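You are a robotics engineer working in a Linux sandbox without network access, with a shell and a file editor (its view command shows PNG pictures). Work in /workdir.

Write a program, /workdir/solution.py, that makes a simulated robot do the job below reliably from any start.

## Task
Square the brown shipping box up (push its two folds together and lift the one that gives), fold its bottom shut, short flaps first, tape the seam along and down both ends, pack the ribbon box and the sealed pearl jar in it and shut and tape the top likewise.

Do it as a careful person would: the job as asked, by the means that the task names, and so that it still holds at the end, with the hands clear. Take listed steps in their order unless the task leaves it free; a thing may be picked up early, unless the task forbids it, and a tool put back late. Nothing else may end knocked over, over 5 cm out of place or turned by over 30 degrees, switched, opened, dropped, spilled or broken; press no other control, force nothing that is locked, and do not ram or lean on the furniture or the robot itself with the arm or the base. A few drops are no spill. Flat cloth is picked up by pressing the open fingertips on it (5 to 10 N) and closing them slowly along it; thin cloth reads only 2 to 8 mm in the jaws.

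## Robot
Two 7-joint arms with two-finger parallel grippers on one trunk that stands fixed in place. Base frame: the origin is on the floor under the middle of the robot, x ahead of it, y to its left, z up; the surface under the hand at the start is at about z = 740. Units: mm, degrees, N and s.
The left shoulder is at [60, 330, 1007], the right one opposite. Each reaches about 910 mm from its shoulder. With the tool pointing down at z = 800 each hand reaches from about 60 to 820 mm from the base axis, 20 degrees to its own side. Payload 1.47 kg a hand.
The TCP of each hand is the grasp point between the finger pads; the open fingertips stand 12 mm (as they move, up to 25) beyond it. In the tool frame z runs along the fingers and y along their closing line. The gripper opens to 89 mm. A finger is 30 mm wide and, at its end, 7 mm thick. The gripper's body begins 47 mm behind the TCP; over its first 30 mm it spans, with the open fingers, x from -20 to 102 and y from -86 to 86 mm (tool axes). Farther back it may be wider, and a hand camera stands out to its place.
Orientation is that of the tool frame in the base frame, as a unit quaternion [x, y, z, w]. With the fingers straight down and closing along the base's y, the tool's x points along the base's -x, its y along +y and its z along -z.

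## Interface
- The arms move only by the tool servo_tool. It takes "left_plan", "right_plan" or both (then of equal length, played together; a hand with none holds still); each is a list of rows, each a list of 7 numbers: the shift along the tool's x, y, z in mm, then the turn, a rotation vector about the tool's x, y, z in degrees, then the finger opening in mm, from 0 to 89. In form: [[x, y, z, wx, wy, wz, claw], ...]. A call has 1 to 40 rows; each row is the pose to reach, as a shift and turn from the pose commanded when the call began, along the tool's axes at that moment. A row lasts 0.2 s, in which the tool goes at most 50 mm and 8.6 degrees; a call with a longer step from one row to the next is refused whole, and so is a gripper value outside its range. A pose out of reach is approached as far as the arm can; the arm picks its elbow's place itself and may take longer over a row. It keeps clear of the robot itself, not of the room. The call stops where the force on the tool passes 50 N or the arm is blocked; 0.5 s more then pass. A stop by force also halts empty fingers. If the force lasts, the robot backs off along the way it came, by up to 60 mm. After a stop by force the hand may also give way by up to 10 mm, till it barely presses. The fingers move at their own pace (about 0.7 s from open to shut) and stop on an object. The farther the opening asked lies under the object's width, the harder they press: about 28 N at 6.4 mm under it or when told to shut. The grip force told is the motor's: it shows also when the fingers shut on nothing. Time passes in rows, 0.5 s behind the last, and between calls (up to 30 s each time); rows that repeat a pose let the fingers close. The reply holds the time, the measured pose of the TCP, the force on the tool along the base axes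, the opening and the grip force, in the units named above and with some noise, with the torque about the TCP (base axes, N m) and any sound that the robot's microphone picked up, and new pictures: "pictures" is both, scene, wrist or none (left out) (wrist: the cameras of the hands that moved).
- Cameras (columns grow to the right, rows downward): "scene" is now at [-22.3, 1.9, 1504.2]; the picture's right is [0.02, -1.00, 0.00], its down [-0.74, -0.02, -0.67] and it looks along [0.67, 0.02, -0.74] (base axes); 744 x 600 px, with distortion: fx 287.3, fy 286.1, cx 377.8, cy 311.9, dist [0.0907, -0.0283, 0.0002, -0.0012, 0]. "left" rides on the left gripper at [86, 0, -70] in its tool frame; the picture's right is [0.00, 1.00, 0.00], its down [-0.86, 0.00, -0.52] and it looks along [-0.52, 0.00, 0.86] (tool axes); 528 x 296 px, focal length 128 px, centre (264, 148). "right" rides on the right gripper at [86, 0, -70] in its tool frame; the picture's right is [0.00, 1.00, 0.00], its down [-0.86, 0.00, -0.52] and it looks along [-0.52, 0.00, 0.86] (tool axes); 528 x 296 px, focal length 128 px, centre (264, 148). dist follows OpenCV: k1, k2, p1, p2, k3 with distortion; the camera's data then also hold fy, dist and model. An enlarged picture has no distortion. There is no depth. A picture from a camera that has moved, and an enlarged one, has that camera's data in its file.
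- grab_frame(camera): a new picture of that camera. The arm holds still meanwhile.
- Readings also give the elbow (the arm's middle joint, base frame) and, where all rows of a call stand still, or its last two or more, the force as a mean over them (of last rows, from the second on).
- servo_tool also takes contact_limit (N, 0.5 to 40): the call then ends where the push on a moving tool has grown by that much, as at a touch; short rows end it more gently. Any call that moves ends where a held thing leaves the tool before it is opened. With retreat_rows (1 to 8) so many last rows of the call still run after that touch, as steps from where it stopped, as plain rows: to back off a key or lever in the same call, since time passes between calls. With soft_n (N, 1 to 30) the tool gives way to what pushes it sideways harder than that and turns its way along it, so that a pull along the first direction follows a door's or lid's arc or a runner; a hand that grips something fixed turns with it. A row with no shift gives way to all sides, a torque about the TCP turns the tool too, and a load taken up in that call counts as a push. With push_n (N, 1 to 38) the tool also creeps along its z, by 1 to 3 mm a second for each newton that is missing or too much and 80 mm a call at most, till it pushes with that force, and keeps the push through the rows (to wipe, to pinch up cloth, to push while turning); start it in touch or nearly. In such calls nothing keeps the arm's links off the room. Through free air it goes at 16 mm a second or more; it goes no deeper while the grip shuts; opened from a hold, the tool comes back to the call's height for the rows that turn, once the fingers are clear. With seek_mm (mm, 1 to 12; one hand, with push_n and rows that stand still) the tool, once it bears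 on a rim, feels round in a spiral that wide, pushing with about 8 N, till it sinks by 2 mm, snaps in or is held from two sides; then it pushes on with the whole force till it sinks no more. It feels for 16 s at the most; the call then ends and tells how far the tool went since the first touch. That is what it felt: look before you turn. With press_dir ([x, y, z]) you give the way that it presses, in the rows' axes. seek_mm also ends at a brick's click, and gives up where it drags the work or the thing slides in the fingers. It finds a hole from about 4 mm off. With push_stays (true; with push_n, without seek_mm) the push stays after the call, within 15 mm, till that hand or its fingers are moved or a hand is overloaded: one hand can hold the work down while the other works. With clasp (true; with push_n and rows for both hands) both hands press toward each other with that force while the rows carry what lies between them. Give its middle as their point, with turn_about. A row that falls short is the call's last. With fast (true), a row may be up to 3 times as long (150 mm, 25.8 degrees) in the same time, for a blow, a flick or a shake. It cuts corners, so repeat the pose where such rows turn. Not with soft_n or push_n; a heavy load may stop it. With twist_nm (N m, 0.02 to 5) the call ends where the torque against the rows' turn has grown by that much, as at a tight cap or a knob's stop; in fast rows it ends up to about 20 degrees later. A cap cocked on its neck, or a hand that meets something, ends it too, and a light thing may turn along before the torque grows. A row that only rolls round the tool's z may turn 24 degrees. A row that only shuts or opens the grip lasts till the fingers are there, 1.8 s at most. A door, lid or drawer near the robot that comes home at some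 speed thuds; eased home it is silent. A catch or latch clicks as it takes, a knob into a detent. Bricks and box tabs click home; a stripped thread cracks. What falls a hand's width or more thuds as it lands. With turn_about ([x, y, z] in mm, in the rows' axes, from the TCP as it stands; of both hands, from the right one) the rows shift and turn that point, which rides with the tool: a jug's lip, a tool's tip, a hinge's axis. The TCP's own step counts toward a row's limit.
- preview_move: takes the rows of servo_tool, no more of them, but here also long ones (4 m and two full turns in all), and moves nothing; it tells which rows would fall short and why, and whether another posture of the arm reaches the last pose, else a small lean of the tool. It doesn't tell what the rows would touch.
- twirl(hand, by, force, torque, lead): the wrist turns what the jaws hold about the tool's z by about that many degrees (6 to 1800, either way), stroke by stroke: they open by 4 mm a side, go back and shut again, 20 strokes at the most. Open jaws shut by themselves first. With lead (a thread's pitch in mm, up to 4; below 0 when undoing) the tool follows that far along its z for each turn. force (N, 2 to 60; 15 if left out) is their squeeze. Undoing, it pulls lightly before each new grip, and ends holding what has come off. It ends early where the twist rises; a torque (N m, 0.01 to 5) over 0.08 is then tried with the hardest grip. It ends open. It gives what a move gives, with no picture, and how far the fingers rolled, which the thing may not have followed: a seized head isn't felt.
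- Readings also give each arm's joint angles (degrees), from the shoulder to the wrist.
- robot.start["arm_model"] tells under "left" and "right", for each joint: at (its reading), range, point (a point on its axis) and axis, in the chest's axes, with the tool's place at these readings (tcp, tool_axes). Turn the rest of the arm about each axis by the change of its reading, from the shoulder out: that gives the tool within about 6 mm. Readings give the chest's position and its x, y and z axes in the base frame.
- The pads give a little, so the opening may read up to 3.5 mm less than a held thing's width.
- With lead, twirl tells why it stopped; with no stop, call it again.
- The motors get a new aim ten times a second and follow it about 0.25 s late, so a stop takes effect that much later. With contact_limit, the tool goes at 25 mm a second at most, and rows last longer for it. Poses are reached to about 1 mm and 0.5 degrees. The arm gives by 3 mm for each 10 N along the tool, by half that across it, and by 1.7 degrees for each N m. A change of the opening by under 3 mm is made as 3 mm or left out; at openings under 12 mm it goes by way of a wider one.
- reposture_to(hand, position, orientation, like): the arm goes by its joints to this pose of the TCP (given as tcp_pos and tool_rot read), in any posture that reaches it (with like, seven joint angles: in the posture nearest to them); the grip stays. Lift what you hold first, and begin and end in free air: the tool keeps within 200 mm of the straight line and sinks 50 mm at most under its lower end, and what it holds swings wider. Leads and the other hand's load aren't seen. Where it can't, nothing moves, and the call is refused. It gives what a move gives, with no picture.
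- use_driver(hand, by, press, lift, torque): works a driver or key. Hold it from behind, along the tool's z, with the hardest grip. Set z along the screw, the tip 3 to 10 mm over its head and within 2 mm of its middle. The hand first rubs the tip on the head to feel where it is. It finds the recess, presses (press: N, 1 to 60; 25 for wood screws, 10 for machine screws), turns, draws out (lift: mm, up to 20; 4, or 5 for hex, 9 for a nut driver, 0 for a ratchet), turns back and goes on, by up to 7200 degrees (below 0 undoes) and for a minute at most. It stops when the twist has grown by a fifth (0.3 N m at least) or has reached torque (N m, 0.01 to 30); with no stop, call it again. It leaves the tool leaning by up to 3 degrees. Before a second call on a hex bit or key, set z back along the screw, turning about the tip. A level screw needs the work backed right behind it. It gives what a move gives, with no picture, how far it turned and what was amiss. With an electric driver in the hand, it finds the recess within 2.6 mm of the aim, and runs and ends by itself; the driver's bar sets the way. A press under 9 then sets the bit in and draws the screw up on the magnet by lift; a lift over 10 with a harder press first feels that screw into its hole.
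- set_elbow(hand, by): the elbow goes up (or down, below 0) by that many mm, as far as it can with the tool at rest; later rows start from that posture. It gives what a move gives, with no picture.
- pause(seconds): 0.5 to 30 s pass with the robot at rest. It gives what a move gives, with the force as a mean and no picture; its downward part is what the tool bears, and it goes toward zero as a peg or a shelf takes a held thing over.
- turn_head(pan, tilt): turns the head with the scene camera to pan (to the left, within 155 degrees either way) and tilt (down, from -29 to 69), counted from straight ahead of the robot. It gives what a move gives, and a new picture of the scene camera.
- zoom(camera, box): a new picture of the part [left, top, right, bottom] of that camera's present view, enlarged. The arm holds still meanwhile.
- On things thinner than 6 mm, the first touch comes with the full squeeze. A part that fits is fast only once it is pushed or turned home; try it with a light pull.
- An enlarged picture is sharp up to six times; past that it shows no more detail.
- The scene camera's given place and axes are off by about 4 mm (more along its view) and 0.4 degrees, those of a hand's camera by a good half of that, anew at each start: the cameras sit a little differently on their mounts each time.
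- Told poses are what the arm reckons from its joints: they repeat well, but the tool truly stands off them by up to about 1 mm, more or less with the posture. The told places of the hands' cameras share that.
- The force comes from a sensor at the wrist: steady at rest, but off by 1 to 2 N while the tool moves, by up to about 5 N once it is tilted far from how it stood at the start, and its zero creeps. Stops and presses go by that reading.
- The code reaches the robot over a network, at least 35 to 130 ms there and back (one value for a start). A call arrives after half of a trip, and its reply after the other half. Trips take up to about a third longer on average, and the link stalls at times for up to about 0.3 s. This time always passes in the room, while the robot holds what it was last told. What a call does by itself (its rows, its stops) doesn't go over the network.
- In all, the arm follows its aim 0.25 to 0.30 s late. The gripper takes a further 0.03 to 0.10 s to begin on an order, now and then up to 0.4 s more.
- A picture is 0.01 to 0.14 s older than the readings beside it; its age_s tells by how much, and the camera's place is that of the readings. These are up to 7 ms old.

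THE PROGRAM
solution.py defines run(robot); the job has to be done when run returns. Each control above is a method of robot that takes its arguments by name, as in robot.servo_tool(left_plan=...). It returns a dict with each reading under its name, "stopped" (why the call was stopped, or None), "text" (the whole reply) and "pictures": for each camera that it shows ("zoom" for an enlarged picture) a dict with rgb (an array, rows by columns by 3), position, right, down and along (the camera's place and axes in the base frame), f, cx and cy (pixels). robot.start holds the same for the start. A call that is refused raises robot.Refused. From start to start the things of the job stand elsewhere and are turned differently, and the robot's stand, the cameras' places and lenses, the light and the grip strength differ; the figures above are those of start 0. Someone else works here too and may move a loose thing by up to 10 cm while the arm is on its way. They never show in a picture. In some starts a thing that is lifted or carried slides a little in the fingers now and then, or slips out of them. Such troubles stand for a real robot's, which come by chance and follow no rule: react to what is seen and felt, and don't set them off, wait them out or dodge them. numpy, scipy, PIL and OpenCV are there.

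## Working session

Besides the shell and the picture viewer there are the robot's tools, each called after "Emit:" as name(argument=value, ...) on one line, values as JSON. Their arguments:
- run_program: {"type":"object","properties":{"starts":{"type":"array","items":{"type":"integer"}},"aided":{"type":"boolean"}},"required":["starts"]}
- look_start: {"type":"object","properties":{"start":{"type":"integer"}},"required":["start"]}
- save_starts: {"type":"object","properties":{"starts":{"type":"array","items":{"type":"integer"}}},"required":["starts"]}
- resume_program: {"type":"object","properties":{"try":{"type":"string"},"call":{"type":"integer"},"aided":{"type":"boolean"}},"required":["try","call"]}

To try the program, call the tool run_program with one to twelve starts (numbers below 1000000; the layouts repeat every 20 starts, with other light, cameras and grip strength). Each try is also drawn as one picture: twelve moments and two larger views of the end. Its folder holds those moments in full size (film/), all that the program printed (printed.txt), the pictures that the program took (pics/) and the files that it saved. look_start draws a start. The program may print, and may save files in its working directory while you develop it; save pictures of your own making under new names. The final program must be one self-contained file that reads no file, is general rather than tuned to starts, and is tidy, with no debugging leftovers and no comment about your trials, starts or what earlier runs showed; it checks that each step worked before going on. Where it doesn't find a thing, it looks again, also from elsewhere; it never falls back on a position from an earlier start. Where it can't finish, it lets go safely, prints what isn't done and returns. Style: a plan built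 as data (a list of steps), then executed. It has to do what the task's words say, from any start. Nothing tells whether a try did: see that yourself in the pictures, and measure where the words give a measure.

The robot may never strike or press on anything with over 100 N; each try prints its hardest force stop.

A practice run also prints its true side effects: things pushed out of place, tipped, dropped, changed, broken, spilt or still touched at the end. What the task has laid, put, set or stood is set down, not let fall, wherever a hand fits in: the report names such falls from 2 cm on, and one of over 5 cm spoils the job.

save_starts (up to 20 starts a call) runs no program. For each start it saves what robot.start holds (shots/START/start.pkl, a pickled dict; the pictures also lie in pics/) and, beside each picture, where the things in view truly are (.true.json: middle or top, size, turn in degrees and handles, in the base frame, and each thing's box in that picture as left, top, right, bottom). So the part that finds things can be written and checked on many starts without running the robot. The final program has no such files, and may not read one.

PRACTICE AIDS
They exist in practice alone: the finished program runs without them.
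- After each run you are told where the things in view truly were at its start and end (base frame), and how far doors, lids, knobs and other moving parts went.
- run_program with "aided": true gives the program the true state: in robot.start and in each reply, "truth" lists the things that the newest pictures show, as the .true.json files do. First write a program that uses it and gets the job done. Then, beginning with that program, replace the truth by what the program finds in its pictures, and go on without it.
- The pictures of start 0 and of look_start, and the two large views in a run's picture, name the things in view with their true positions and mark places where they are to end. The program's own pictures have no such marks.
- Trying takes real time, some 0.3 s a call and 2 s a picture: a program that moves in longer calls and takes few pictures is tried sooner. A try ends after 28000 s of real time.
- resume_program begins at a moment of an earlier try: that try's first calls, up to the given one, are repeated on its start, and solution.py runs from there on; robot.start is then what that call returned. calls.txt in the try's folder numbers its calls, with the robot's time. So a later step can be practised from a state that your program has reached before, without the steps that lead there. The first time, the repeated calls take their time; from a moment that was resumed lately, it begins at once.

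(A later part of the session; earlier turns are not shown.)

View /workdir/pics/m1.png

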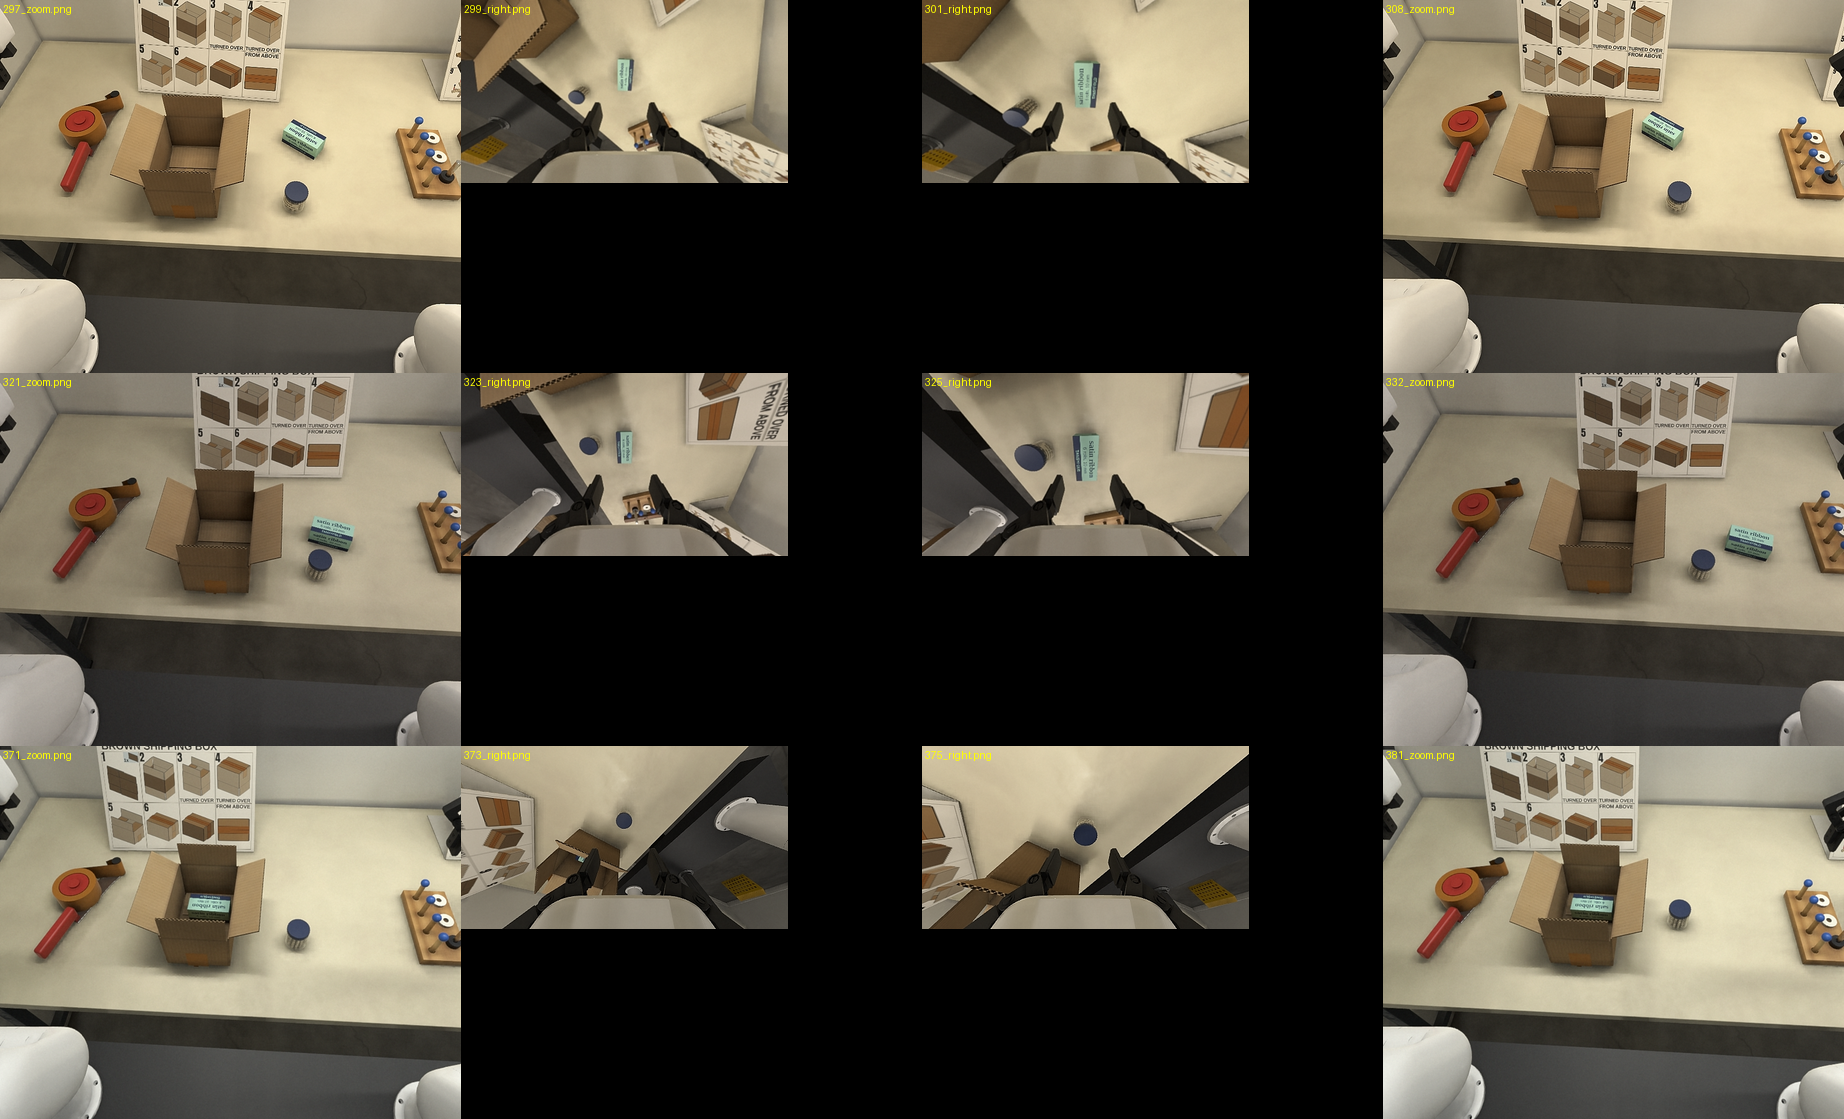

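```bash
cd /workdir && cmp solution.py dev/sol_069_final.py && echo same && wc solution.py && python3 -m py_compile solution.py && grep -nE "open\(|pickle|np\.load|imread|imwrite|truth|DEBUG|TODO|start [0-9]|run [0-9]" solution.py; sed -n 1,420p solution.py
```

```text
same
 1476  9025 70507 solution.py
"""Square a flat shipping box up, shut and tape its bottom, pack two wares in it, and shut and tape its top.

PLAN, at the end, lists the steps. Each step looks before it acts and checks its outcome; one that fails is begun again.
Units are mm, degrees and N; poses are 4 x 4 matrices in the base frame.
"""
from contextlib import suppress

import cv2
import numpy as np
from scipy.optimize import minimize
from scipy.spatial.transform import Rotation as Rot

X, Y, UP = np.eye(3)
SIDES = {"left": 1, "right": -1}


class Failed(Exception):
    """A step did not work."""


# ---------------------------------------------------------------- geometry

def vec(*values):
    return np.array(values, float)


def unit(v):
    return v / np.linalg.norm(v)


def cs(deg):
    return np.cos(np.radians(deg)), np.sin(np.radians(deg))


def turn(axis, deg):
    return Rot.from_rotvec(axis * np.radians(deg)).as_matrix()


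def pose(p=(0, 0, 0), R=np.eye(3)):
    T = np.eye(4)
    T[:3, :3], T[:3, 3] = R, p
    return T


def spot(x, y, z, yaw):
    return pose((x, y, z), turn(UP, yaw))


def yaw_of(T):
    return np.degrees(np.arctan2(T[1, 0], T[0, 0]))


def carry(T, points):
    return np.asarray(points, float) @ T[:3, :3].T + T[:3, 3]


def shifted(T, d):
    return pose(T[:3, 3] + d, T[:3, :3])


def blend(A, B, k):
    w = Rot.from_matrix(A[:3, :3].T @ B[:3, :3]).as_rotvec()
    return pose(A[:3, 3] + k * (B[:3, 3] - A[:3, 3]), A[:3, :3] @ Rot.from_rotvec(k * w).as_matrix())


def gap(A, B):
    """Distance and angle between two poses."""
    return np.linalg.norm(A[:3, 3] - B[:3, 3]), np.degrees(Rot.from_matrix(A[:3, :3].T @ B[:3, :3]).magnitude())


def aim(z, camera):
    """Tool axes with the fingers along z and the camera's side toward `camera`."""
    z = unit(z)
    y = unit(np.cross(z, camera))
    return np.column_stack([np.cross(y, z), y, z])


def leaning(toward, deg, camera):
    """Tool axes with the fingers pointing down and `deg` toward a level direction."""
    c, s = cs(deg)
    return aim(toward * s - UP * c, camera)


def unwound(A, B):
    """The way between two poses of a hand that points down, on which its camera never faces the robot."""
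    return [A, pose((A[:3, 3] + B[:3, 3]) / 2, aim(-UP, vec(*cs((yaw_of(A) + yaw_of(B)) / 2), 0))), B]


def placed(R, local, point):
    """The pose with axes R whose own point `local` lies at `point`."""
    return pose(point - R @ local, R)


def within(T, poses):
    """Both hands' poses, given in the frame T, in the base frame."""
    return {side: T @ P for side, P in poses.items()}


# ---------------------------------------------------------------- the arms

TIP = vec(15, 6, 24.4)          # corner of the shut fingers, in the tool frame
PARK = {"left": pose((380, 400, 1130), aim(-UP, X)), "right": pose((380, -330, 1130), aim(-UP, X))}
PARK_JOINTS = {"left": [-3, -27, -7, 117, -4, 90, -9], "right": [0, -28, 0, 118, 0, 90, 0]}
SHOULDER, WRIST = vec(60, 330, 1007), vec(0, 0, -220)      # the left shoulder; the wrist in the tool frame


class Rig:
    """Moves the two hands through poses given in the base frame."""

    def __init__(self, robot):
        self.robot = robot
        self.reply = robot.start
        self.aimed = {side: self.at(side) for side in SIDES}
        self.claw = {side: 89.0 for side in SIDES}
        self.heard = ""
        self.confirm = lambda: None

    def at(self, side):
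        return pose(self.reply[side + "_tcp_pos"], Rot.from_quat(self.reply[side + "_tool_rot"]).as_matrix())

    def force(self, side):
        return vec(*self.reply[side + "_ft_force"])

    def width(self, side):
        return self.reply[side + "_gripper_width"]

    def holds(self, side, width):
        return abs(self.width(side) - width) < 7 and self.reply[side + "_grasp_force"] > 4

    def elbow_swing(self):
        """How far the left elbow stands beside the upright plane through its shoulder and wrist."""
        return (self.reply["left_elbow"] - SHOULDER) @ unit(np.cross(UP, carry(self.at("left"), WRIST) - SHOULDER))

    def call(self, name, **arguments):
        try:
            reply = getattr(self.robot, name)(**arguments)
        except self.robot.Refused as refusal:
            raise Failed(f"{name} was refused: {refusal}") from refusal
        if "left_tcp_pos" in reply:
            self.reply = reply
        self.heard += "".join(line for line in reply["text"].splitlines() if line.startswith("heard"))
        return reply

    def rows(self, way, mm, deg, hold, claw=None):
        """Cut a way, which is one {side: pose} or a list of them, into even steps."""
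        way = [way] if isinstance(way, dict) else way
        self.claw.update(claw or {})
        last = {side: self.aimed[side] for side in SIDES if side in (claw or {}) or any(side in w for w in way)}
        rows = []
        for poses in way:
            ahead = {**last, **poses}
            count = max(1, *(int(np.ceil(max(np.divide(gap(last[s], ahead[s]), (mm, deg))))) for s in last))
            rows += [{s: blend(last[s], ahead[s], (k + 1) / count) for s in last} for k in range(count)]
            last = ahead
        return rows + [last] * hold

    def play(self, rows, **options):
        """Gives why the rows were stopped, or None."""
        for first in range(0, len(rows), 40):
            part, plans = rows[first:first + 40], {}
            for side in rows[0]:
                steps = [np.linalg.inv(self.aimed[side]) @ row[side] for row in part]
                plans[side + "_plan"] = [[*S[:3, 3].tolist(), *Rot.from_matrix(S[:3, :3]).as_rotvec(degrees=True).tolist(),
                                          float(self.claw[side])] for S in steps]
            stopped = self.call("servo_tool", **plans, **options)["stopped"]
            self.aimed.update({side: self.at(side) for side in SIDES} if stopped else part[-1])
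            if stopped:
                return stopped
        return None

    def work(self, way, mm=8.0, deg=5.0, hold=2, claw=None):
        """Move in touch with something: the arms' give stays in the aim."""
        if stopped := self.play(self.rows(way, mm, deg, hold, claw)):
            raise Failed(stopped)

    def go(self, way, mm=30.0, deg=7.0, hold=1, claw=None):
        """Move through free air. The left arm goes in short calls and keeps its elbow up, off the wall and off the right arm."""
        rows = self.rows(way, mm, deg, hold, claw)
        for part in np.array_split(rows, 1 + len(rows) // 6 * ("left" in rows[0])):
            if stopped := self.play(part):
                raise Failed(stopped)
            if "left" in rows[0] and abs(self.elbow_swing()) > 70:
                self.call("set_elbow", hand="left", by=150)
        for side in rows[0]:
            short = np.any(np.greater(gap(self.aimed[side], self.at(side)), (20, 6)))
            self.aimed[side] = self.at(side)
            if short:
                raise Failed(f"the {side} hand fell short of its place")

    def approach(self, way):
        """Bring shut fingers near the box, and make sure that it is still where it was seen."""
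        self.go(way, claw=dict.fromkeys(SIDES, 0))
        self.confirm()

    def feel(self, way, force=2.0, mm=2.0):
        """Move slowly until something is touched; tells whether it was."""
        return bool(self.play(self.rows(way, mm, 2.0, 0), contact_limit=force))

    def grip(self, side, opening):
        self.work({}, hold=3, claw={side: opening})

    def offset(self, **shifts):
        return {side: shifted(self.aimed[side], d) for side, d in shifts.items()}

    def park(self):
        """Raise the hands, take them out of the camera's view and give the arms their usual posture."""
        if max(gap(self.at(side), PARK[side])[0] for side in SIDES) > 20:
            self.work({side: shifted(T, UP * max(0, 1050 - T[2, 3])) for side, T in self.aimed.items()}, 30, 7, 0)
            self.aimed = {side: self.at(side) for side in SIDES}
            self.work(PARK, 30, 7, 1)
        for side in SIDES:
            if np.abs(vec(*self.reply[side + "_joint angles"]) - PARK_JOINTS[side]).max() > 20:
                self.reposture(side)
            self.aimed[side] = self.at(side)

    def reposture(self, side):
        """Take the arm to its parking place by its joints; where it finds no way, raise its elbow first."""
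        goal = dict(position=PARK[side][:3, 3].tolist(), orientation=Rot.from_matrix(PARK[side][:3, :3]).as_quat().tolist(), like=PARK_JOINTS[side])
        try:
            self.call("reposture_to", hand=side, **goal)
        except Failed:
            self.call("set_elbow", hand=side, by=200)
            self.call("reposture_to", hand=side, **goal)
        self.aimed[side] = self.at(side)


# ---------------------------------------------------------------- pictures

TABLE = 740.0


def block(x, y, z):
    return np.array([(i, j, k) for i in x for j in y for k in z], float)


def drum(x, y, radius, heights):
    return np.array([(x + radius * cs(a)[0], y + radius * cs(a)[1], z) for a in range(0, 360, 12) for z in heights])


def ramp(values, middle, width):
    return np.clip((values - middle) / width + 0.5, 0, 1)


class View:
    """A picture with its camera. For each colour it tells what speaks for it (1) and against it (-1) at each pixel."""

    def __init__(self, picture, mount=np.eye(4), table=None):
        self.camera = pose(picture["position"], np.column_stack([picture[axis] for axis in ("right", "down", "along")])) @ mount
        self.f, self.centre = picture["f"], vec(picture["cx"], picture["cy"])
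        rgb = cv2.GaussianBlur(picture["rgb"].astype(np.float32), (0, 0), 0.8)
        logs, burnt = np.log(rgb + 4), (rgb[..., :2].max(2) > 248) & (rgb[..., 1] > 228)
        tint = np.dstack([logs[..., 0] - logs[..., 1], logs[..., 2] - logs[..., 1], logs.mean(2)])
        self.shape = tint.shape[:2]
        self.table = self.table_tint(tint, burnt) if table is None else table
        cool = (rgb[..., 2] > rgb[..., 0] + 3) | (tint[..., 0] < min(self.table[0], 0) - 0.025)
        tint[burnt & cool, 0] -= 0.07               # what is overexposed is mint if it is cool, else the table
        tint[burnt & ~cool, :2] = self.table[:2]
        red, blue, light = (tint - self.table).transpose(2, 0, 1)
        self.light, self.red, warm = light, red, red - blue
        brown, crimson, black = ramp(warm, 0.18, 0.12), ramp(red + np.minimum(blue, 0), 0.36, 0.16), ramp(-light, 0.75, 0.3)
        black = cv2.morphologyEx((black * (1 - brown)).astype(np.float32), cv2.MORPH_OPEN, cv2.getStructuringElement(cv2.MORPH_ELLIPSE, (13, 13)))
        orange = ramp(warm, 0.62, 0.15) * (1 - crimson)
        mint, navy = ramp(-red, 0.09, 0.05) * (blue < 0.25), ramp(blue, 0.22, 0.1) * (red < -0.05) * (light < -0.2)
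        bare = (1 - brown) * ramp(warm, -0.09, 0.03) * (red > -0.08) * (light > -1.1)
        self.colours = {"table": bare, "pale": ramp(-warm, 0.04, 0.02), "card": brown * (1 - orange) * (1 - crimson) - bare, "brown": 2 * brown - 1,
                        "roll": orange + crimson - bare, "red": 2 * crimson - 1, "steel": -orange - crimson, "black": 2 * black - 1,
                        "mint": np.maximum(mint, navy) - bare, "navy": 2 * navy - 1, "green": mint}

    def table_tint(self, tint, burnt):
        points = block(np.arange(300, 580, 10), np.arange(-400, 520, 10), [TABLE])[None]
        patch = self.level(tint, points)[self.level(~burnt, points) > 0.99]
        return np.median(patch[patch[:, 2] >= np.median(patch[:, 2])], axis=0)

    def pixels(self, points):
        local = (points - self.camera[:3, 3]) @ self.camera[:3, :3]
        return self.centre + self.f * local[..., :2] / np.maximum(local[..., 2:], 5)

    def rays(self):
        """A far point on the line of sight of each pixel."""
        grid = np.dstack(np.indices(self.shape)[::-1])
        return carry(self.camera, 1000 * np.dstack([(grid - self.centre) / self.f, np.ones(self.shape)]))

    def level(self, image, points):
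        """The image's values at a grid of points."""
        return cv2.remap(image.astype(np.float32), self.pixels(points).astype(np.float32), None, cv2.INTER_LINEAR)

    def outline(self, solids):
        mask = np.zeros(self.shape, np.uint8)
        for solid in solids:
            corners = np.round(16 * np.clip(self.pixels(solid), -4000, 4000)).astype(np.int32)
            cv2.fillConvexPoly(mask, cv2.convexHull(corners), 1, shift=4)
        return mask

    def match(self, parts):
        """How far the picture bears out parts, given as {colour: convex solids}: pixels for less those against, and all.

        Steel looks too much like the table to count, but it hides the other parts.
        """
        total = np.zeros(2)
        for colour, solids in parts.items():
            mask = self.outline(solids)
            if "steel" in parts and colour != "steel":
                mask = cv2.subtract(mask, self.outline(parts["steel"]))
            total += vec(cv2.mean(self.colours[colour], mask)[0], colour != "steel") * cv2.countNonZero(mask)
        return total

    def fit(self, model, start, steps):
        """The model's values that match best near `start`, and the share of its outline that agrees."""
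        best = climb(lambda values: self.match(model(values))[0], start, steps)
        agreeing, area = self.match(model(best))
        return best, agreeing / max(area, 1)


def climb(score, start, steps):
    best = vec(*start)
    for size in (1, 0.3):
        simplex = np.vstack([best, best + size * np.diag(steps)])
        best = minimize(lambda values: -score(values), best, method="Nelder-Mead",
                        options=dict(initial_simplex=simplex, xatol=0.15, fatol=np.inf, maxfev=70 * len(best))).x
    return best


FINGERS = [block((-15, 15), (-6.5, 6.5), (-8, 23)), block((-9, 9), (-13, 13), (-8, 16))]
AROUND_FINGERS = [block((-21, 21), (-16, 16), (8, 33))]


def finger_offset(view, hand):
    """How far from their expected place the shut fingers show, across the line of sight (mm)."""
    def score(values):
        T = shifted(hand, view.camera[:3, :2] @ values)
        fingers = [carry(T, solid) for solid in FINGERS]
        return 2 * view.match({"black": fingers})[0] - view.match({"black": fingers + [carry(T, AROUND_FINGERS[0])]})[0]

    grid = block(range(-30, 31, 5), range(-30, 31, 5), [0])[:, :2]
    return climb(score, max(grid, key=score), (3, 3))


def mount_error(sightings):
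    """The camera's true pose in its told frame, from (point, offset at which it shows), both in that frame."""
    spread = vec(4, 4, 6, *np.radians([0.4] * 3))
    rows, offsets = [], []
    for point, offset in sightings:
        across = np.column_stack([np.eye(2), -point[:2] / point[2]])
        rows.append(across @ np.hstack([-np.eye(3), np.cross(np.eye(3), point)]) * spread)
        offsets.append(offset)
    A, b = np.vstack(rows), np.concatenate(offsets)
    error = np.linalg.solve(A.T @ A + 0.5 * np.eye(6), A.T @ b)
    return pose(error[:3] * spread[:3], Rot.from_rotvec(error[3:] * spread[3:]).as_matrix()), np.abs(A @ error - b).max()


# ---------------------------------------------------------------- finding things
# Each is first spotted by a patch of colour (`mark` in its frame, `size` wide, at `height`), then its outline is fitted.

ROLL_MIDDLE = vec(-104, 60, 0)
HUB, ROLL = drum(*ROLL_MIDDLE[:2], 35.5, [25]), drum(*ROLL_MIDDLE[:2], 53, (-24, 24))
BAR = block((-294, -166), (21, 41), (-14, 14))
PLATE = vec((3, -8, -29), (3, 0, -29), (-78, 73, -29), (-182, 75, -29), (-182, 18, -29))
HUB_SIDE, PLATE_SIDE = {"red": [HUB, BAR], "roll": [ROLL]}, {"red": [HUB - 50 * UP, BAR], "roll": [ROLL], "steel": [PLATE]}
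THINGS = {
    "flat box": dict(colour="card", mark=(0, 0, 5), size=220, height=5, turns=range(-90, 90, 10), least=0.75,
                     parts={"card": [block((-131, 131), (-171, 171), (2, 7))]}),
    "tape gun": dict(colour="red", mark=(-104, 60, 25), size=60, height=54, turns=range(-180, 180, 6), least=0.6, parts=HUB_SIDE),
    "ribbon box": dict(colour="green", mark=(0, 0, 48), size=50, height=48, turns=range(-90, 90, 10), least=0.5,
                       parts={"mint": [block((-50, 50), (-24, 24), (0, 48))]}),
    "pearl jar": dict(colour="navy", mark=(0, 0, 62), size=40, height=62, turns=[0], least=0.4,
                      parts={"navy": [drum(0, 0, 25, (56, 62))]}),
}
ON_ROLL, FLIPPED = turn(Y, -21.3) @ turn(X, -90), turn(X, 180)
FALLEN_GUN = [dict(colour="roll", mark=ROLL_MIDDLE, size=60, height=height, turns=range(-180, 180, 8), least=0.5, parts=parts, axes=axes)
              for axes, height, parts in ((np.eye(3), 29, HUB_SIDE), (ON_ROLL, 53, HUB_SIDE), (ON_ROLL, 53, PLATE_SIDE), (FLIPPED, 27, PLATE_SIDE))]
CELL = 5
AREA = block(range(100, 900, CELL), range(-600, 700, CELL), [TABLE]).reshape(800 // CELL, -1, 3)


def parts_at(parts, T):
    return {colour: [carry(T, solid) for solid in solids] for colour, solids in parts.items()}


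def candidates(view, thing, where):
    """The thing's frames that fit well in the part `where` of AREA, each after the number of pixels that speak for it."""
    cells = thing["size"] // CELL | 1
    patch = cv2.blur(view.level(view.colours[thing["colour"]], AREA + thing["height"] * UP), (cells, cells))
    x, y, _ = AREA[np.unravel_index(np.argmax(np.where(where, patch, -2)), patch.shape)]
    rest = placed(thing.get("axes", np.eye(3)), thing["mark"], thing["height"] * UP)

    def frame(values):
        return spot(*values[:2], TABLE, values[2]) @ rest

    def model(values):
        return parts_at(thing["parts"], frame(values))

    def score(values):
        return view.match(model(values))[0]

    starts = sorted(block(x + vec(-20, 0, 20), y + vec(-20, 0, 20), thing["turns"]), key=score)[-2:]
    fits = [view.fit(model, start, (8, 8, 5)) for start in starts]
    return [(score(values), frame(values)) for values, share in fits if share >= thing["least"]]


def find(view, name, where):
    """The thing's frame, or None."""
    found = [fit for thing in (FALLEN_GUN if name == "fallen gun" else [THINGS[name]]) for fit in candidates(view, thing, where)]
    _, T = max(found, key=lambda fit: fit[0], default=(0, None))
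    return short_panel_left(view, T) if found and name == "flat box" else T


def short_panel_left(view, F):
    """The flat box's frame, turned so that the slits between its upper flaps lie left of the middle."""
    def slit(y):
        strips = carry(F, block([*range(-120, -70, 4), *range(74, 124, 4)], np.arange(y - 9, y + 10), [8])).reshape(-1, 19, 3)
        return np.ptp(view.level(view.light, strips), axis=1).mean()

    return F if slit(30) > slit(-30) else F @ spot(0, 0, 0, 180)


# ---------------------------------------------------------------- the standing box

LONG, SHORT, FLAP, CARD = 204.0, 144.0, 70.0, 3.5
LYING, INVERTED, UPRIGHT = 104.0, 131.0, 64.0       # height of the walls' middle in each stance
RIM = 64.0                                          # from the walls' middle to the shut flaps' face
```

```bash
cd /workdir && sed -n 420,900p solution.py
```

```text
RIM = 64.0                                          # from the walls' middle to the shut flaps' face


def box_solids(stance, sealed, skew, flaps):
    """The box in its frame; flaps are the near, far, left and right upper ones' angles."""
    half, slant = vec(LONG + 1, SHORT + 1) / 2, np.tan(np.radians(skew))
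    if stance == LYING:
        tube = block((-RIM if sealed else -INVERTED, INVERTED), (-half[1], half[1]), (0, LONG + CARD))
        return [tube + np.outer(tube[:, 2] - LYING, slant * Y)]
    top = stance + RIM
    rim = block((-1, 1), (-1, 1), [0])[[0, 1, 3, 2]] * vec(*half, 0)
    solids = [np.vstack([rim[[k - 1, k]] + z * UP for z in (3 * sealed, top - 7)]) for k in range(4)] + [rim + 3 * UP] * sealed
    for outward, angle in zip((-X, X, Y, -Y), flaps):
        hinge, width, drop = (LONG / 2, SHORT - 11, 6) if outward[0] else (SHORT / 2, LONG - 10, 2)
        axes = np.column_stack([outward, np.cross(UP, outward), UP]) @ turn(Y, -angle)
        solids.append(carry(pose(hinge * outward + (top - drop) * UP, axes),
                            block((-CARD / 2, CARD / 2), (-width / 2, width / 2), (0, FLAP - 1))))
    return [solid + np.outer(solid[:, 1], slant * X) for solid in solids]


def find_box(view, guess, stance, sealed, flaps):
    """The box's frame and flap angles, with how well they match; or None."""
    def model(values):
        return parts_at({"card": box_solids(stance, sealed, values[3], values[4:])}, spot(*values[:2], TABLE, values[2]))

    def rough(values):
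        return model([*values, 0, *flaps])

    def score(values):
        return view.match(model(values))[0] - np.abs(values[3:] - usual) @ vec(5, 3, 3, 3, 3)

    starts = [(*(guess[:2, 3] + shift[:2]), yaw_of(guess)) for shift in block(*[range(-120, 121, 30)] * 2, [0])]
    values, _ = view.fit(rough, max(starts, key=lambda values: view.match(rough(values))[0]), (15, 15, 8))
    usual = vec(0, *flaps)
    values = vec(*values, *usual)
    for _ in range(2):
        values = climb(score, values, (5, 5, 3, 4, 15, 15, 15, 15))
    outline = view.outline(model(values)["card"])
    rim = cv2.dilate(outline, np.ones((15, 15), np.uint8)) - outline
    inside, outside = view.colours["card"][outline > 0], view.colours["card"][rim > 0]
    if (inside > 0.5).mean() < 0.3 or (inside < -0.5).mean() > 0.06 or (outside > 0.5).mean() > 0.25:
        return None
    return score(values) - 15 * np.linalg.norm(values[:2] - guess[:2, 3]), spot(*values[:2], TABLE, values[2]), values[3], values[4:]


def tape_contrast(view, B, top):
    """How much redder or glossier than the card beside it the seam shows, at its palest place from the near wall to the far end."""
    path = np.vstack([block([-LONG / 2 - 2], [0], top - np.arange(16, 41, 6)), block(range(-90, 91, 10), [0], [top])])

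    def across(ys):
        return view.level(view.red + 0.25 * view.light, carry(B, path[:, None] + np.outer(ys, Y))).mean(1)

    return (np.minimum(across((-12, -9, -6)), across((6, 9, 12))) - across((-44, -40, -36, 36, 40, 44))).min()


def chart(view):
    """The x of the table's near edge, the cells of AREA that look like the bare table, and those that are paler."""
    light = view.level(view.light, AREA)
    profile = np.median(light[:, np.abs(AREA[0, :, 1] - 50) < 350], axis=1)
    edge = AREA[np.argmax((profile[4:] - profile[:-4])[:50]) + 3, 0, 0]
    lines = cv2.morphologyEx(view.light.astype(np.float32), cv2.MORPH_BLACKHAT, np.ones((7, 7), np.uint8))
    return edge, view.level(view.colours["table"] * (lines < 0.08), AREA) > 0.6, view.level(view.colours["pale"], AREA) > 0.4


class Eyes:
    """Takes the pictures."""

    def __init__(self, rig):
        self.rig, self.mount, self.tables, self.head = rig, np.eye(4), {}, None

    def view(self, camera, picture, mount):
        view = View(picture, mount, self.tables.get(camera))
        self.tables.setdefault(camera, view.table)
        return view

    def turn(self, pan=3):
        self.head = self.rig.call("turn_head", pan=pan, tilt=52)["pictures"]["scene"]

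    def zoom(self, points):
        """The head camera's view, enlarged round these points."""
        head, size = self.head, vec(*self.head["rgb"].shape[1::-1])
        local = (points - head["position"]) @ np.column_stack([head[axis] for axis in ("right", "down", "along")])
        slopes = local[:, :2] / local[:, 2:]
        pixels = vec(head["cx"], head["cy"]) + head["f"] * slopes * (1 + head["dist"][0] * (slopes ** 2).sum(1, keepdims=True))
        half = size * min(0.5, (np.ptp(pixels, axis=0) / size).max() / 2)
        middle = np.clip((pixels.min(0) + pixels.max(0)) / 2, half, size - half)
        reply = self.rig.call("zoom", camera="scene", box=[int(edge) for edge in (*(middle - half), *(middle + half))])
        return self.view("scene", reply["pictures"]["zoom"], self.mount)

    def wide(self):
        return self.zoom(np.vstack([block((190,), (-420, 500), [TABLE]), block((820,), (-520, 620), [TABLE])]))

    def wrist(self, side):
        return self.view(side, self.rig.call("grab_frame", camera=side)["pictures"][side], np.eye(4))

    def calibrate(self):
        """Find how the head camera truly sits, from where it sees the fingertips."""
        self.mount, sightings = np.eye(4), []
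        for x, y, z in ((430, 120, 850), (310, 75, 1000)):
            self.rig.go({side: placed(leaning(-sign * Y, 35, X), (0, 0, TIP[2]), vec(x, 50 + sign * y, z)) for side, sign in SIDES.items()},
                        hold=3, claw=dict.fromkeys(SIDES, 0))
            view = self.zoom(block((x - 60, x + 60), (-20 - y, 120 + y), [z]))
            for side in SIDES:
                hand = self.rig.at(side)
                sightings.append((carry(np.linalg.inv(view.camera) @ hand, (0, 0, 15)), finger_offset(view, hand)))
        self.rig.park()
        self.mount, misfit = mount_error(sightings)
        if misfit > 2:
            raise Failed("the fingertips were not seen clearly")


# ---------------------------------------------------------------- handling the box
# A box frame lies on the table under the box's middle, x ahead and y to the left. Standing, x runs along the seam.

def drag(rig, way):
    """Press the flat box with both hands and slide it along its way."""
    bias = spot(0, 0, 0, -yaw_of(blend(way[0], way[-1], 0.5)))

    def hands(F, heights):
        return {side: F @ bias @ placed(leaning(-sign * Y, 10, X), (0, 0, TIP[2]), vec(0, sign * 90, heights[side])) for side, sign in SIDES.items()}

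    rig.approach(hands(way[0], dict.fromkeys(SIDES, 130)))
    rig.go(hands(way[0], dict.fromkeys(SIDES, 25)))
    heights = {}
    for side in SIDES:
        if not rig.feel({side: hands(way[0], {"left": -3, "right": -3})[side]}, 3.0):
            raise Failed("the flat box was not felt")
        heights[side] = carry(rig.at(side), (0, 0, TIP[2]))[2] - TABLE - 1.0
    rig.work([hands(F, heights) for F in way], 8, 3)
    rig.go(hands(way[-1], dict.fromkeys(SIDES, 120)))


def square(rig, F, line):
    """Push the flat box's folds together, lift the right one, bend the tube past square and lay it on a short wall."""
    def finger(side, tilt, y, z):
        sign = SIDES[side]
        return F @ placed(leaning(-sign * Y, tilt, X), (0, sign * TIP[1], TIP[2]), vec(line, y, z))

    def folds(left, right, low, lift):
        return {"left": finger("left", 15, 170 - left, low["left"]), "right": finger("right", 30, right - 170, low["right"] + lift)}

    def corners(angle, rise, tilts):
        (c, s), (c2, s2) = cs(rise), cs(angle - rise)
        return {"left": finger("left", tilts[0], 200 * c - 30, 200 * s + 3.5),
                "right": finger("right", tilts[1], -140 * c2 - 30, 140 * s2 + 4)}

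    def even(angle):
        c, s = cs(angle)
        return np.degrees(np.arctan2(140 * s, 200 + 140 * c))

    def pinched(angle):
        return corners(angle, even(angle) * min(1, (angle - 30) / 40), vec(15, 30) + vec(40, 25) * np.clip((angle - 40) / 60, 0, 1))

    rig.approach(folds(-12, -12, dict.fromkeys(SIDES, 130), 0))
    rig.go(folds(-12, -12, dict.fromkeys(SIDES, 15), 0))
    low = {}
    for side in SIDES:
        if not rig.feel({side: folds(-12, -12, dict.fromkeys(SIDES, -8), 0)[side]}, 2.5, 1.0):
            raise Failed("the table was not felt beside the fold")
        low[side] = carry(rig.at(side), (0, SIDES[side] * TIP[1], TIP[2]))[2] - TABLE + {"left": 0.3, "right": 3.0}[side]
    rig.work([folds(-12, -12, low, 0), folds(3, 3, low, 1)], 2)
    rig.work([folds(4, 7, low, 20), folds(10, 19, low, 28)], 2)
    rig.work([corners(35, 2, (15, 30))] + [pinched(angle) for angle in range(40, 139, 7)], 10, 7)
    rig.work([pinched(angle) for angle in (128, 120, 112)]
             + [corners(112 - 12 * k, even(112) + (92 - even(112)) * k, (55 - 10 * k, 55 - 8 * k)) for k in np.linspace(0, 1, 8)], 10, 7)
    across = F[:3, 1]
    rig.work(rig.offset(left=45 * across + 10 * UP, right=-25 * across + 12 * UP), 5)
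    rig.go(rig.offset(left=40 * UP, right=-20 * across + 130 * UP))


def cramped(B):
    """Whether an arm would have to fold too far to clasp the box with its wrist toward the robot."""
    return carry(B, block([-107], (-320, 320), [0]))[:, 0].min() < 265


def roll(rig, start, height, goal, new_height, way, hold_at):
    """Clasp the long walls and take the box to the goal, close over the table, turning it a quarter ahead (way = 1), back (-1) or not (0)."""
    wrists = unit(UP - way * X)

    def clasp(half):
        axes = {side: aim(-sign * Y * cs(30)[0] - wrists * cs(30)[1], X + way * UP) for side, sign in SIDES.items()}
        return {side: placed(R, (0, np.sign(R[:, 1] @ wrists) * TIP[1], TIP[2]), hold_at + SIDES[side] * half * Y) for side, R in axes.items()}

    def body(k, clear):
        c, s = cs(90 * abs(way) * k)
        return blend(start, goal, k) @ pose((0, 0, height * c + new_height * s + clear), turn(Y, 90 * way * k))

    rig.approach(within(body(0, 140), clasp(135)))
    rig.go(within(body(0, 0), clasp(115)))
    free = rig.force("left") - rig.force("right")
    rig.work(within(body(0, 0), clasp(80)), 6)
    for half in range(74, 59, -2):
        rig.work(within(body(0, 0), clasp(half)), 2)
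        if (rig.force("left") - rig.force("right") - free) @ start[:3, 1] > 13:
            break
    else:
        raise Failed("the box was not felt between the hands")
    rig.work([within(body(k, 14), clasp(half)) for k in np.linspace(0, 1, 13)] + [within(body(1, 9), clasp(half))], 14, 5)
    rig.feel(within(body(1, -12), clasp(half)), 2.5, 1.5)
    across = goal[:3, 1]
    rig.work(rig.offset(left=30 * across, right=-30 * across), 5)
    rig.go([rig.offset(left=50 * across + 70 * UP, right=-50 * across + 70 * UP), PARK])


def on_flap(R, hinge, inward, angle, radius, face):
    """Shut fingers with axes R against a flap's outer (face = 1) or inner (-1) face; at 90 degrees the flap is shut."""
    c, s = cs(angle)
    along, normal = inward * s + UP * c, face * (UP * s - inward * c)
    corners = np.array([TIP * (i, j, 1) for i in (-1, 1) for j in (-1, 1)]) @ R.T
    leading = corners[np.argsort(-face * corners @ inward)[:2]].mean(0)
    return pose(hinge + radius * along + normal * (CARD / 2 + leading @ normal - (corners @ normal).min()) - leading, R)


def crease(rig, hands, first, bend, last):
    """Bend two flaps with a hand each, from the angle `first` to `bend`, and let them spring back."""
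    rig.go(hands(first), 15)
    free = {side: rig.force(side) for side in SIDES}
    rig.work([hands(angle) for angle in np.linspace(first, bend, int(abs(bend - first) / 10) + 2)], hold=4)
    felt = min(np.linalg.norm(rig.force(side) - free[side]) for side in SIDES)
    rig.work([hands(angle) for angle in np.linspace(bend, last, 9)], 9)
    rig.go(rig.offset(left=90 * UP, right=90 * UP))
    if felt < 1.5:
        raise Failed("a flap was not felt")


def fold_short(rig, B, top):
    """Fold both short flaps far in, so that they spring back to about level. The wrists lean apart, each to its own side."""
    def hands(angle):
        tilt, radius = np.interp(angle, (110, 165), (16, 3)), np.interp(angle, (55, 90, 120, 165), (48, 58, 56, 44))
        return {side: B @ on_flap(turn(X, -7 * sign) @ leaning(-sign * X, tilt, sign * X), vec(sign * LONG / 2, 0, top - 6), -sign * X, angle, radius, 1)
                for side, sign in SIDES.items()}

    between = {"right": pose((400, B[1, 3] - 220, 1110), aim(-UP, Y))}
    rig.approach([between, {side: shifted(T, 70 * UP) for side, T in hands(-20).items()}])
    try:
        crease(rig, hands, -20, 171, 55)
    finally:
        rig.go([rig.offset(left=20 * UP, right=20 * UP), between])


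def fold_long(rig, B, top, first):
    """Crease both long flaps shut, taking them from `first` degrees; they spring half open again."""
    def hands(angle):
        return {side: B @ on_flap(leaning(-sign * Y, max(40, 5 - angle), X), vec(0, sign * SHORT / 2, top - 2), -sign * Y, angle, 50, 1)
                for side, sign in SIDES.items()}

    wide = {side: shifted(T, SIDES[side] * 30 * B[:3, 1]) for side, T in hands(first).items()}
    rig.approach({side: shifted(T, 90 * UP) for side, T in wide.items()})
    rig.go(wide)
    crease(rig, hands, first, 96, 25)


def flare_long(rig, B, top):
    """Bend both long flaps outward, so that a hand fits into the box."""
    def hands(angle):
        return {side: B @ on_flap(leaning(-sign * Y, 12, X), vec(0, sign * SHORT / 2, top - 2), -sign * Y, angle, 52, -1)
                for side, sign in SIDES.items()}

    rig.approach({side: shifted(T, 80 * UP) for side, T in hands(14).items()})
    crease(rig, hands, 14, -118, -40)


def raise_long(rig, B, top, first):
    """Squeeze the flared long flaps upright by their edges; pushing under them would lift the box."""
    def hands(angle, wide=0, high=0):
        c, s = cs(angle)
        return {side: B @ placed(leaning(-sign * Y, 25, X), (0, sign * 12, 2), vec(0, sign * (SHORT / 2 - FLAP * s + wide), top - 2 + FLAP * c + high))
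                for side, sign in SIDES.items()}

    rig.approach(hands(first, 25, 110))
    rig.go(hands(first, 25))
    rig.work([hands(angle) for angle in np.linspace(first, 35, 7)], 5)
    rig.work(hands(-30, 10, 15), 8)
    rig.go(rig.offset(left=60 * UP, right=60 * UP))


# ---------------------------------------------------------------- handling the wares
# A ware's frame lies on the table under its middle, x along its length; `place` is that frame in the box's.

WARES = {
    "ribbon box": dict(width=48, grip=pose((-13, 0, 54), leaning(X, 5, X)), place=pose((18, -5, 4), turn(UP, 90) @ turn(X, -15)) @ pose((0, -24, 0))),
    "pearl jar": dict(width=53, grip=pose((0, 0, 72), aim(-UP, X)), place=spot(-18, -6, 5, 52)),
}


def set_down(rig, name, hand):
    """Lower the held ware until it stands, with the hand at about this pose, and let go."""
    rig.go({"right": shifted(hand, 60 * UP)}, 15)
    if not (rig.feel({"right": shifted(hand, 25 * UP)}, 4.0, 4.0) or rig.feel({"right": shifted(hand, -10 * UP)}, 2.0, 1.5)):
        raise Failed(f"the {name} was not felt to stand")
    if not rig.holds("right", WARES[name]["width"]):
        raise Failed(f"the {name} has slipped out")
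    rig.grip("right", WARES[name]["width"] + 7)
    rig.go(rig.offset(right=200 * UP), 12)


# ---------------------------------------------------------------- handling the tape gun
# The gun's frame: on the roller's axis, x from the handle to the roller, z up as it lies. It tapes toward its -y.

GUN_AXIS, HANDLE, ROLLER = 29.0, 22.0, 12.0
GUN_GRIP = pose((-184, 30.5, 2), leaning(X, 9, X))
TAIL, START_LEAN, END_LEAN = 55.0, 3.0, 52.0


def gun_grip(slip):
    """The hand's pose in the frame of a gun that has slid along its x and z and turned between the fingers."""
    return pose(GUN_GRIP[:3, 3] - vec(slip[0], 0, slip[1]), turn(Y, -slip[2]) @ GUN_GRIP[:3, :3])


class Gun:
    """The tape gun in the left hand."""

    def __init__(self, rig, eyes):
        self.rig, self.eyes, self.slip, self.weights = rig, eyes, np.zeros(4), {}
        rig.grip("left", 0)
        if not self.held():
            raise Failed("the gun's handle is not between the fingers")
        self.width = rig.width("left")
        self.seen, share = eyes.wrist("left").fit(lambda offset: self.hub(offset, GUN_GRIP), (0, 0, 0), (3, 3, 3))
        if share < 0.7 or np.abs(self.seen).max() > 12:
            raise Failed("the gun does not lie right in the hand")

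    @property
    def grip(self):
        return gun_grip(self.slip)

    def held(self):
        return self.rig.holds("left", HANDLE)

    def pried(self):
        return self.rig.width("left") > self.width + 1.2

    def hub(self, offset, grip):
        return {"red": [carry(self.rig.at("left") @ pose(offset) @ np.linalg.inv(grip), HUB)]}

    def check_grip(self, least=0.6):
        """See from the hub of its roll how the gun has slid and turned between the fingers; that share of the hub has to show."""
        def model(slip):
            return self.hub(self.seen + slip[3] * Y, gun_grip(slip))

        view = self.eyes.wrist("left")
        found = climb(lambda slip: view.match(model(slip))[0] - 30 * slip[1] ** 2, self.slip, (3, 2, 3, 3))
        agreeing, area = view.match(model(found))
        share = max(agreeing, 0) / max(area, 1)
        if not self.held() or share < least:
            raise Failed("the gun has slipped")
        if share > 0.5:
            self.slip = found

    def on_nose(self, G, angle):
        """The hand's pose with the gun raised from its place G on its nose, which slides on the table."""
        c, s = cs(angle)
        hand = pose((0, 0, G[2, 3] + GUN_AXIS * (c - 1) + 14 * s), G[:3, :3] @ turn(Y, angle)) @ self.grip
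        hand[:2, 3] = (G @ self.grip)[:2, 3] - G[:2, 0] * angle / 60 * np.clip(G[0, 3] - 600, 0, 100)
        return hand

    def taping(self, B, s, z, lean):
        """The hand's pose with the roller over the seam at s, at height z, and the handle leaning ahead."""
        return B @ pose((s, 0, z), turn(Y, lean) @ np.column_stack([-UP, -X, Y])) @ self.grip

    def push(self, B, lean):
        """The force with which the box pushes the roller, along the seam and up."""
        k = (lean - START_LEAN) / (END_LEAN - START_LEAN)
        return (self.rig.force("left") - (1 - k) * self.weights[START_LEAN] - k * self.weights[END_LEAN]) @ B[:3, [0, 2]]

    def bring(self, G, B, top):
        """Raise the gun on its nose, as it would turn in the fingers if lifted level, and take it to the box's near end."""
        def ready(aside, lean=START_LEAN + 4):
            return shifted(self.taping(B, -LONG / 2 - 26, top - TAIL, lean), aside * (B[:3, 1] + 0.07 * UP))

        self.rig.work([{"left": self.on_nose(G, angle)} for angle in range(6, 61, 6)], 12)
        self.check_grip()
        self.rig.go([{"left": shifted(self.on_nose(G, 60), 30 * UP)}, {"left": ready(150)}], 20, 6)
        for lean in (END_LEAN, START_LEAN):
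            self.rig.go({"left": ready(150, lean)}, 20, 6, 4)
            self.weights[lean] = self.rig.force("left")
        self.check_grip()
        if np.any(np.abs(self.slip[[0, 2]]) > (14, 14)):
            raise Failed("the gun has slid in the fingers")
        self.rig.confirm()
        self.rig.go({"left": ready(0)}, 20, 6)
        self.check_grip()
        self.rig.go({"left": ready(0)})

    def put_back(self, G, B, top):
        """Take the gun off over the box's middle, set it on its nose and lay it down at G. If it has sagged, the table turns it back."""
        rig = self.rig
        self.check_grip(0)
        _, aside, height = (np.linalg.inv(B) @ rig.at("left") @ np.linalg.inv(self.grip))[:3, 3]
        way = [shifted(self.taping(B, 20, top + 60, 5), y * B[:3, 1]) for y in (min(aside, 130), 130)]
        way = [shifted(rig.aimed["left"], UP * max(0, top + 45 - height)), *way, shifted(self.on_nose(G, 60), 40 * UP)]
        rig.go([{"left": T} for T in way], 22, 6)
        self.check_grip(0)
        rig.go({"left": shifted(self.on_nose(G, 60), 14 * UP)}, 15)
        rig.feel({"left": shifted(self.on_nose(G, 60), -10 * UP)}, 1.5)
        down = []
        for angle in range(60, -1, -6):
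            self.slip[2] = min(self.slip[2], angle)
            down.append({"left": self.on_nose(G, angle)})
        rig.work(down, 10)
        rig.grip("left", 54)
        rig.go(rig.offset(left=100 * UP))


def bear(rig, way, mm, **options):
    """Move the hand on the flaps. The robot may take them for a held thing that leaves the fingers, and stop: then go on."""
    try:
        rig.work(way, mm, **options)
    except Failed as trouble:
        if "held thing" not in str(trouble):
            raise
        rig.work(way, mm, **options)


def press_seam(rig, B, top, s):
    """Hold both long flaps down with the right hand, a finger on either side of the seam."""
    def hand(height):
        return {"right": B @ pose((s, 0, top + 19 + height), aim(-UP, X))}

    rig.go([hand(100), hand(65)], claw={"right": 86})
    free = rig.force("right")[2]
    rig.work(hand(22), 5, hold=0)
    bear(rig, hand(0), 4, claw={"right": 66})
    depth = 0
    while (push := rig.force("right")[2] - free) < 18:
        depth += np.clip((20 - push) / 3, 1, 4)
        if depth > 26:
            raise Failed("the flaps were not felt under the hand")
        bear(rig, hand(-depth), 2)


def release_seam(rig, B):
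    bear(rig, rig.offset(right=50 * UP), 10, claw={"right": 80})
    rig.go(rig.offset(right=20 * UP - 170 * B[:3, 1]))


def tape_seam(rig, gun, B, top):
    """Roll tape up the near wall, along the seam and down the far wall, and cut it there."""
    end, shift = LONG / 2 + CARD / 2, vec(-18, 0)

    def hand(s, z, lean):
        return {"left": gun.taping(B, s + shift[0], top + z + shift[1], lean)}

    def settle(s, z, lean, normal, force):
        """Press the roller on the card with about that force, or with as much as the grip bears."""
        for _ in range(14):
            push = gun.push(B, lean)
            excess = push @ normal - force
            if push[0] < -5 and normal[1]:
                raise Failed("the roller is caught")
            if abs(excess) < 0.15 * force or (-0.4 * force < excess < 0 and gun.pried()):
                return
            shift[:] += np.multiply(normal, np.clip(excess * (1.0 if normal[0] else 0.3), -3, 3))
            rig.work(hand(s, z, lean), 2)
        raise Failed("the roller does not bear on the box")

    def round_edge(s, z, lean, force):
        """Follow the far edge by feel, until the roller is on the wall under it. Gives how far it has sunk."""
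        level, slope = rig.at("left")[2, 3], 0
        for _ in range(24):
            push = gun.push(B, lean)
            size = np.linalg.norm(push)
            slope = np.clip(np.degrees(np.arctan2(*push)) + 10 if size > 2.5 else slope + 20, 0, 100)
            along, down = cs(slope)
            shift[:] += 3 * vec(along, -down) + vec(2 * down, along) * np.clip(0.3 * (size - force), -1.5, 1.5)
            rig.work(hand(s, z, lean), 4)
            if (sunk := level - rig.at("left")[2, 3]) > ROLLER + 2:
                return sunk
        raise Failed("the box's far edge was not felt")

    def follow_slip(s, z, lean):
        height = hand(s, z, lean)["left"][2, 3]
        gun.check_grip()
        shift[1] += height - hand(s, z, lean)["left"][2, 3]

    press_seam(rig, B, top, 25)
    rig.work(hand(-end, -TAIL, START_LEAN))
    settle(-end, -TAIL, START_LEAN, (-1, 0), 6)
    rig.work(hand(-end, ROLLER + 7, START_LEAN), 4)
    shift[:] = 0, 3
    for s in (-end + 7, -75, -55):
```

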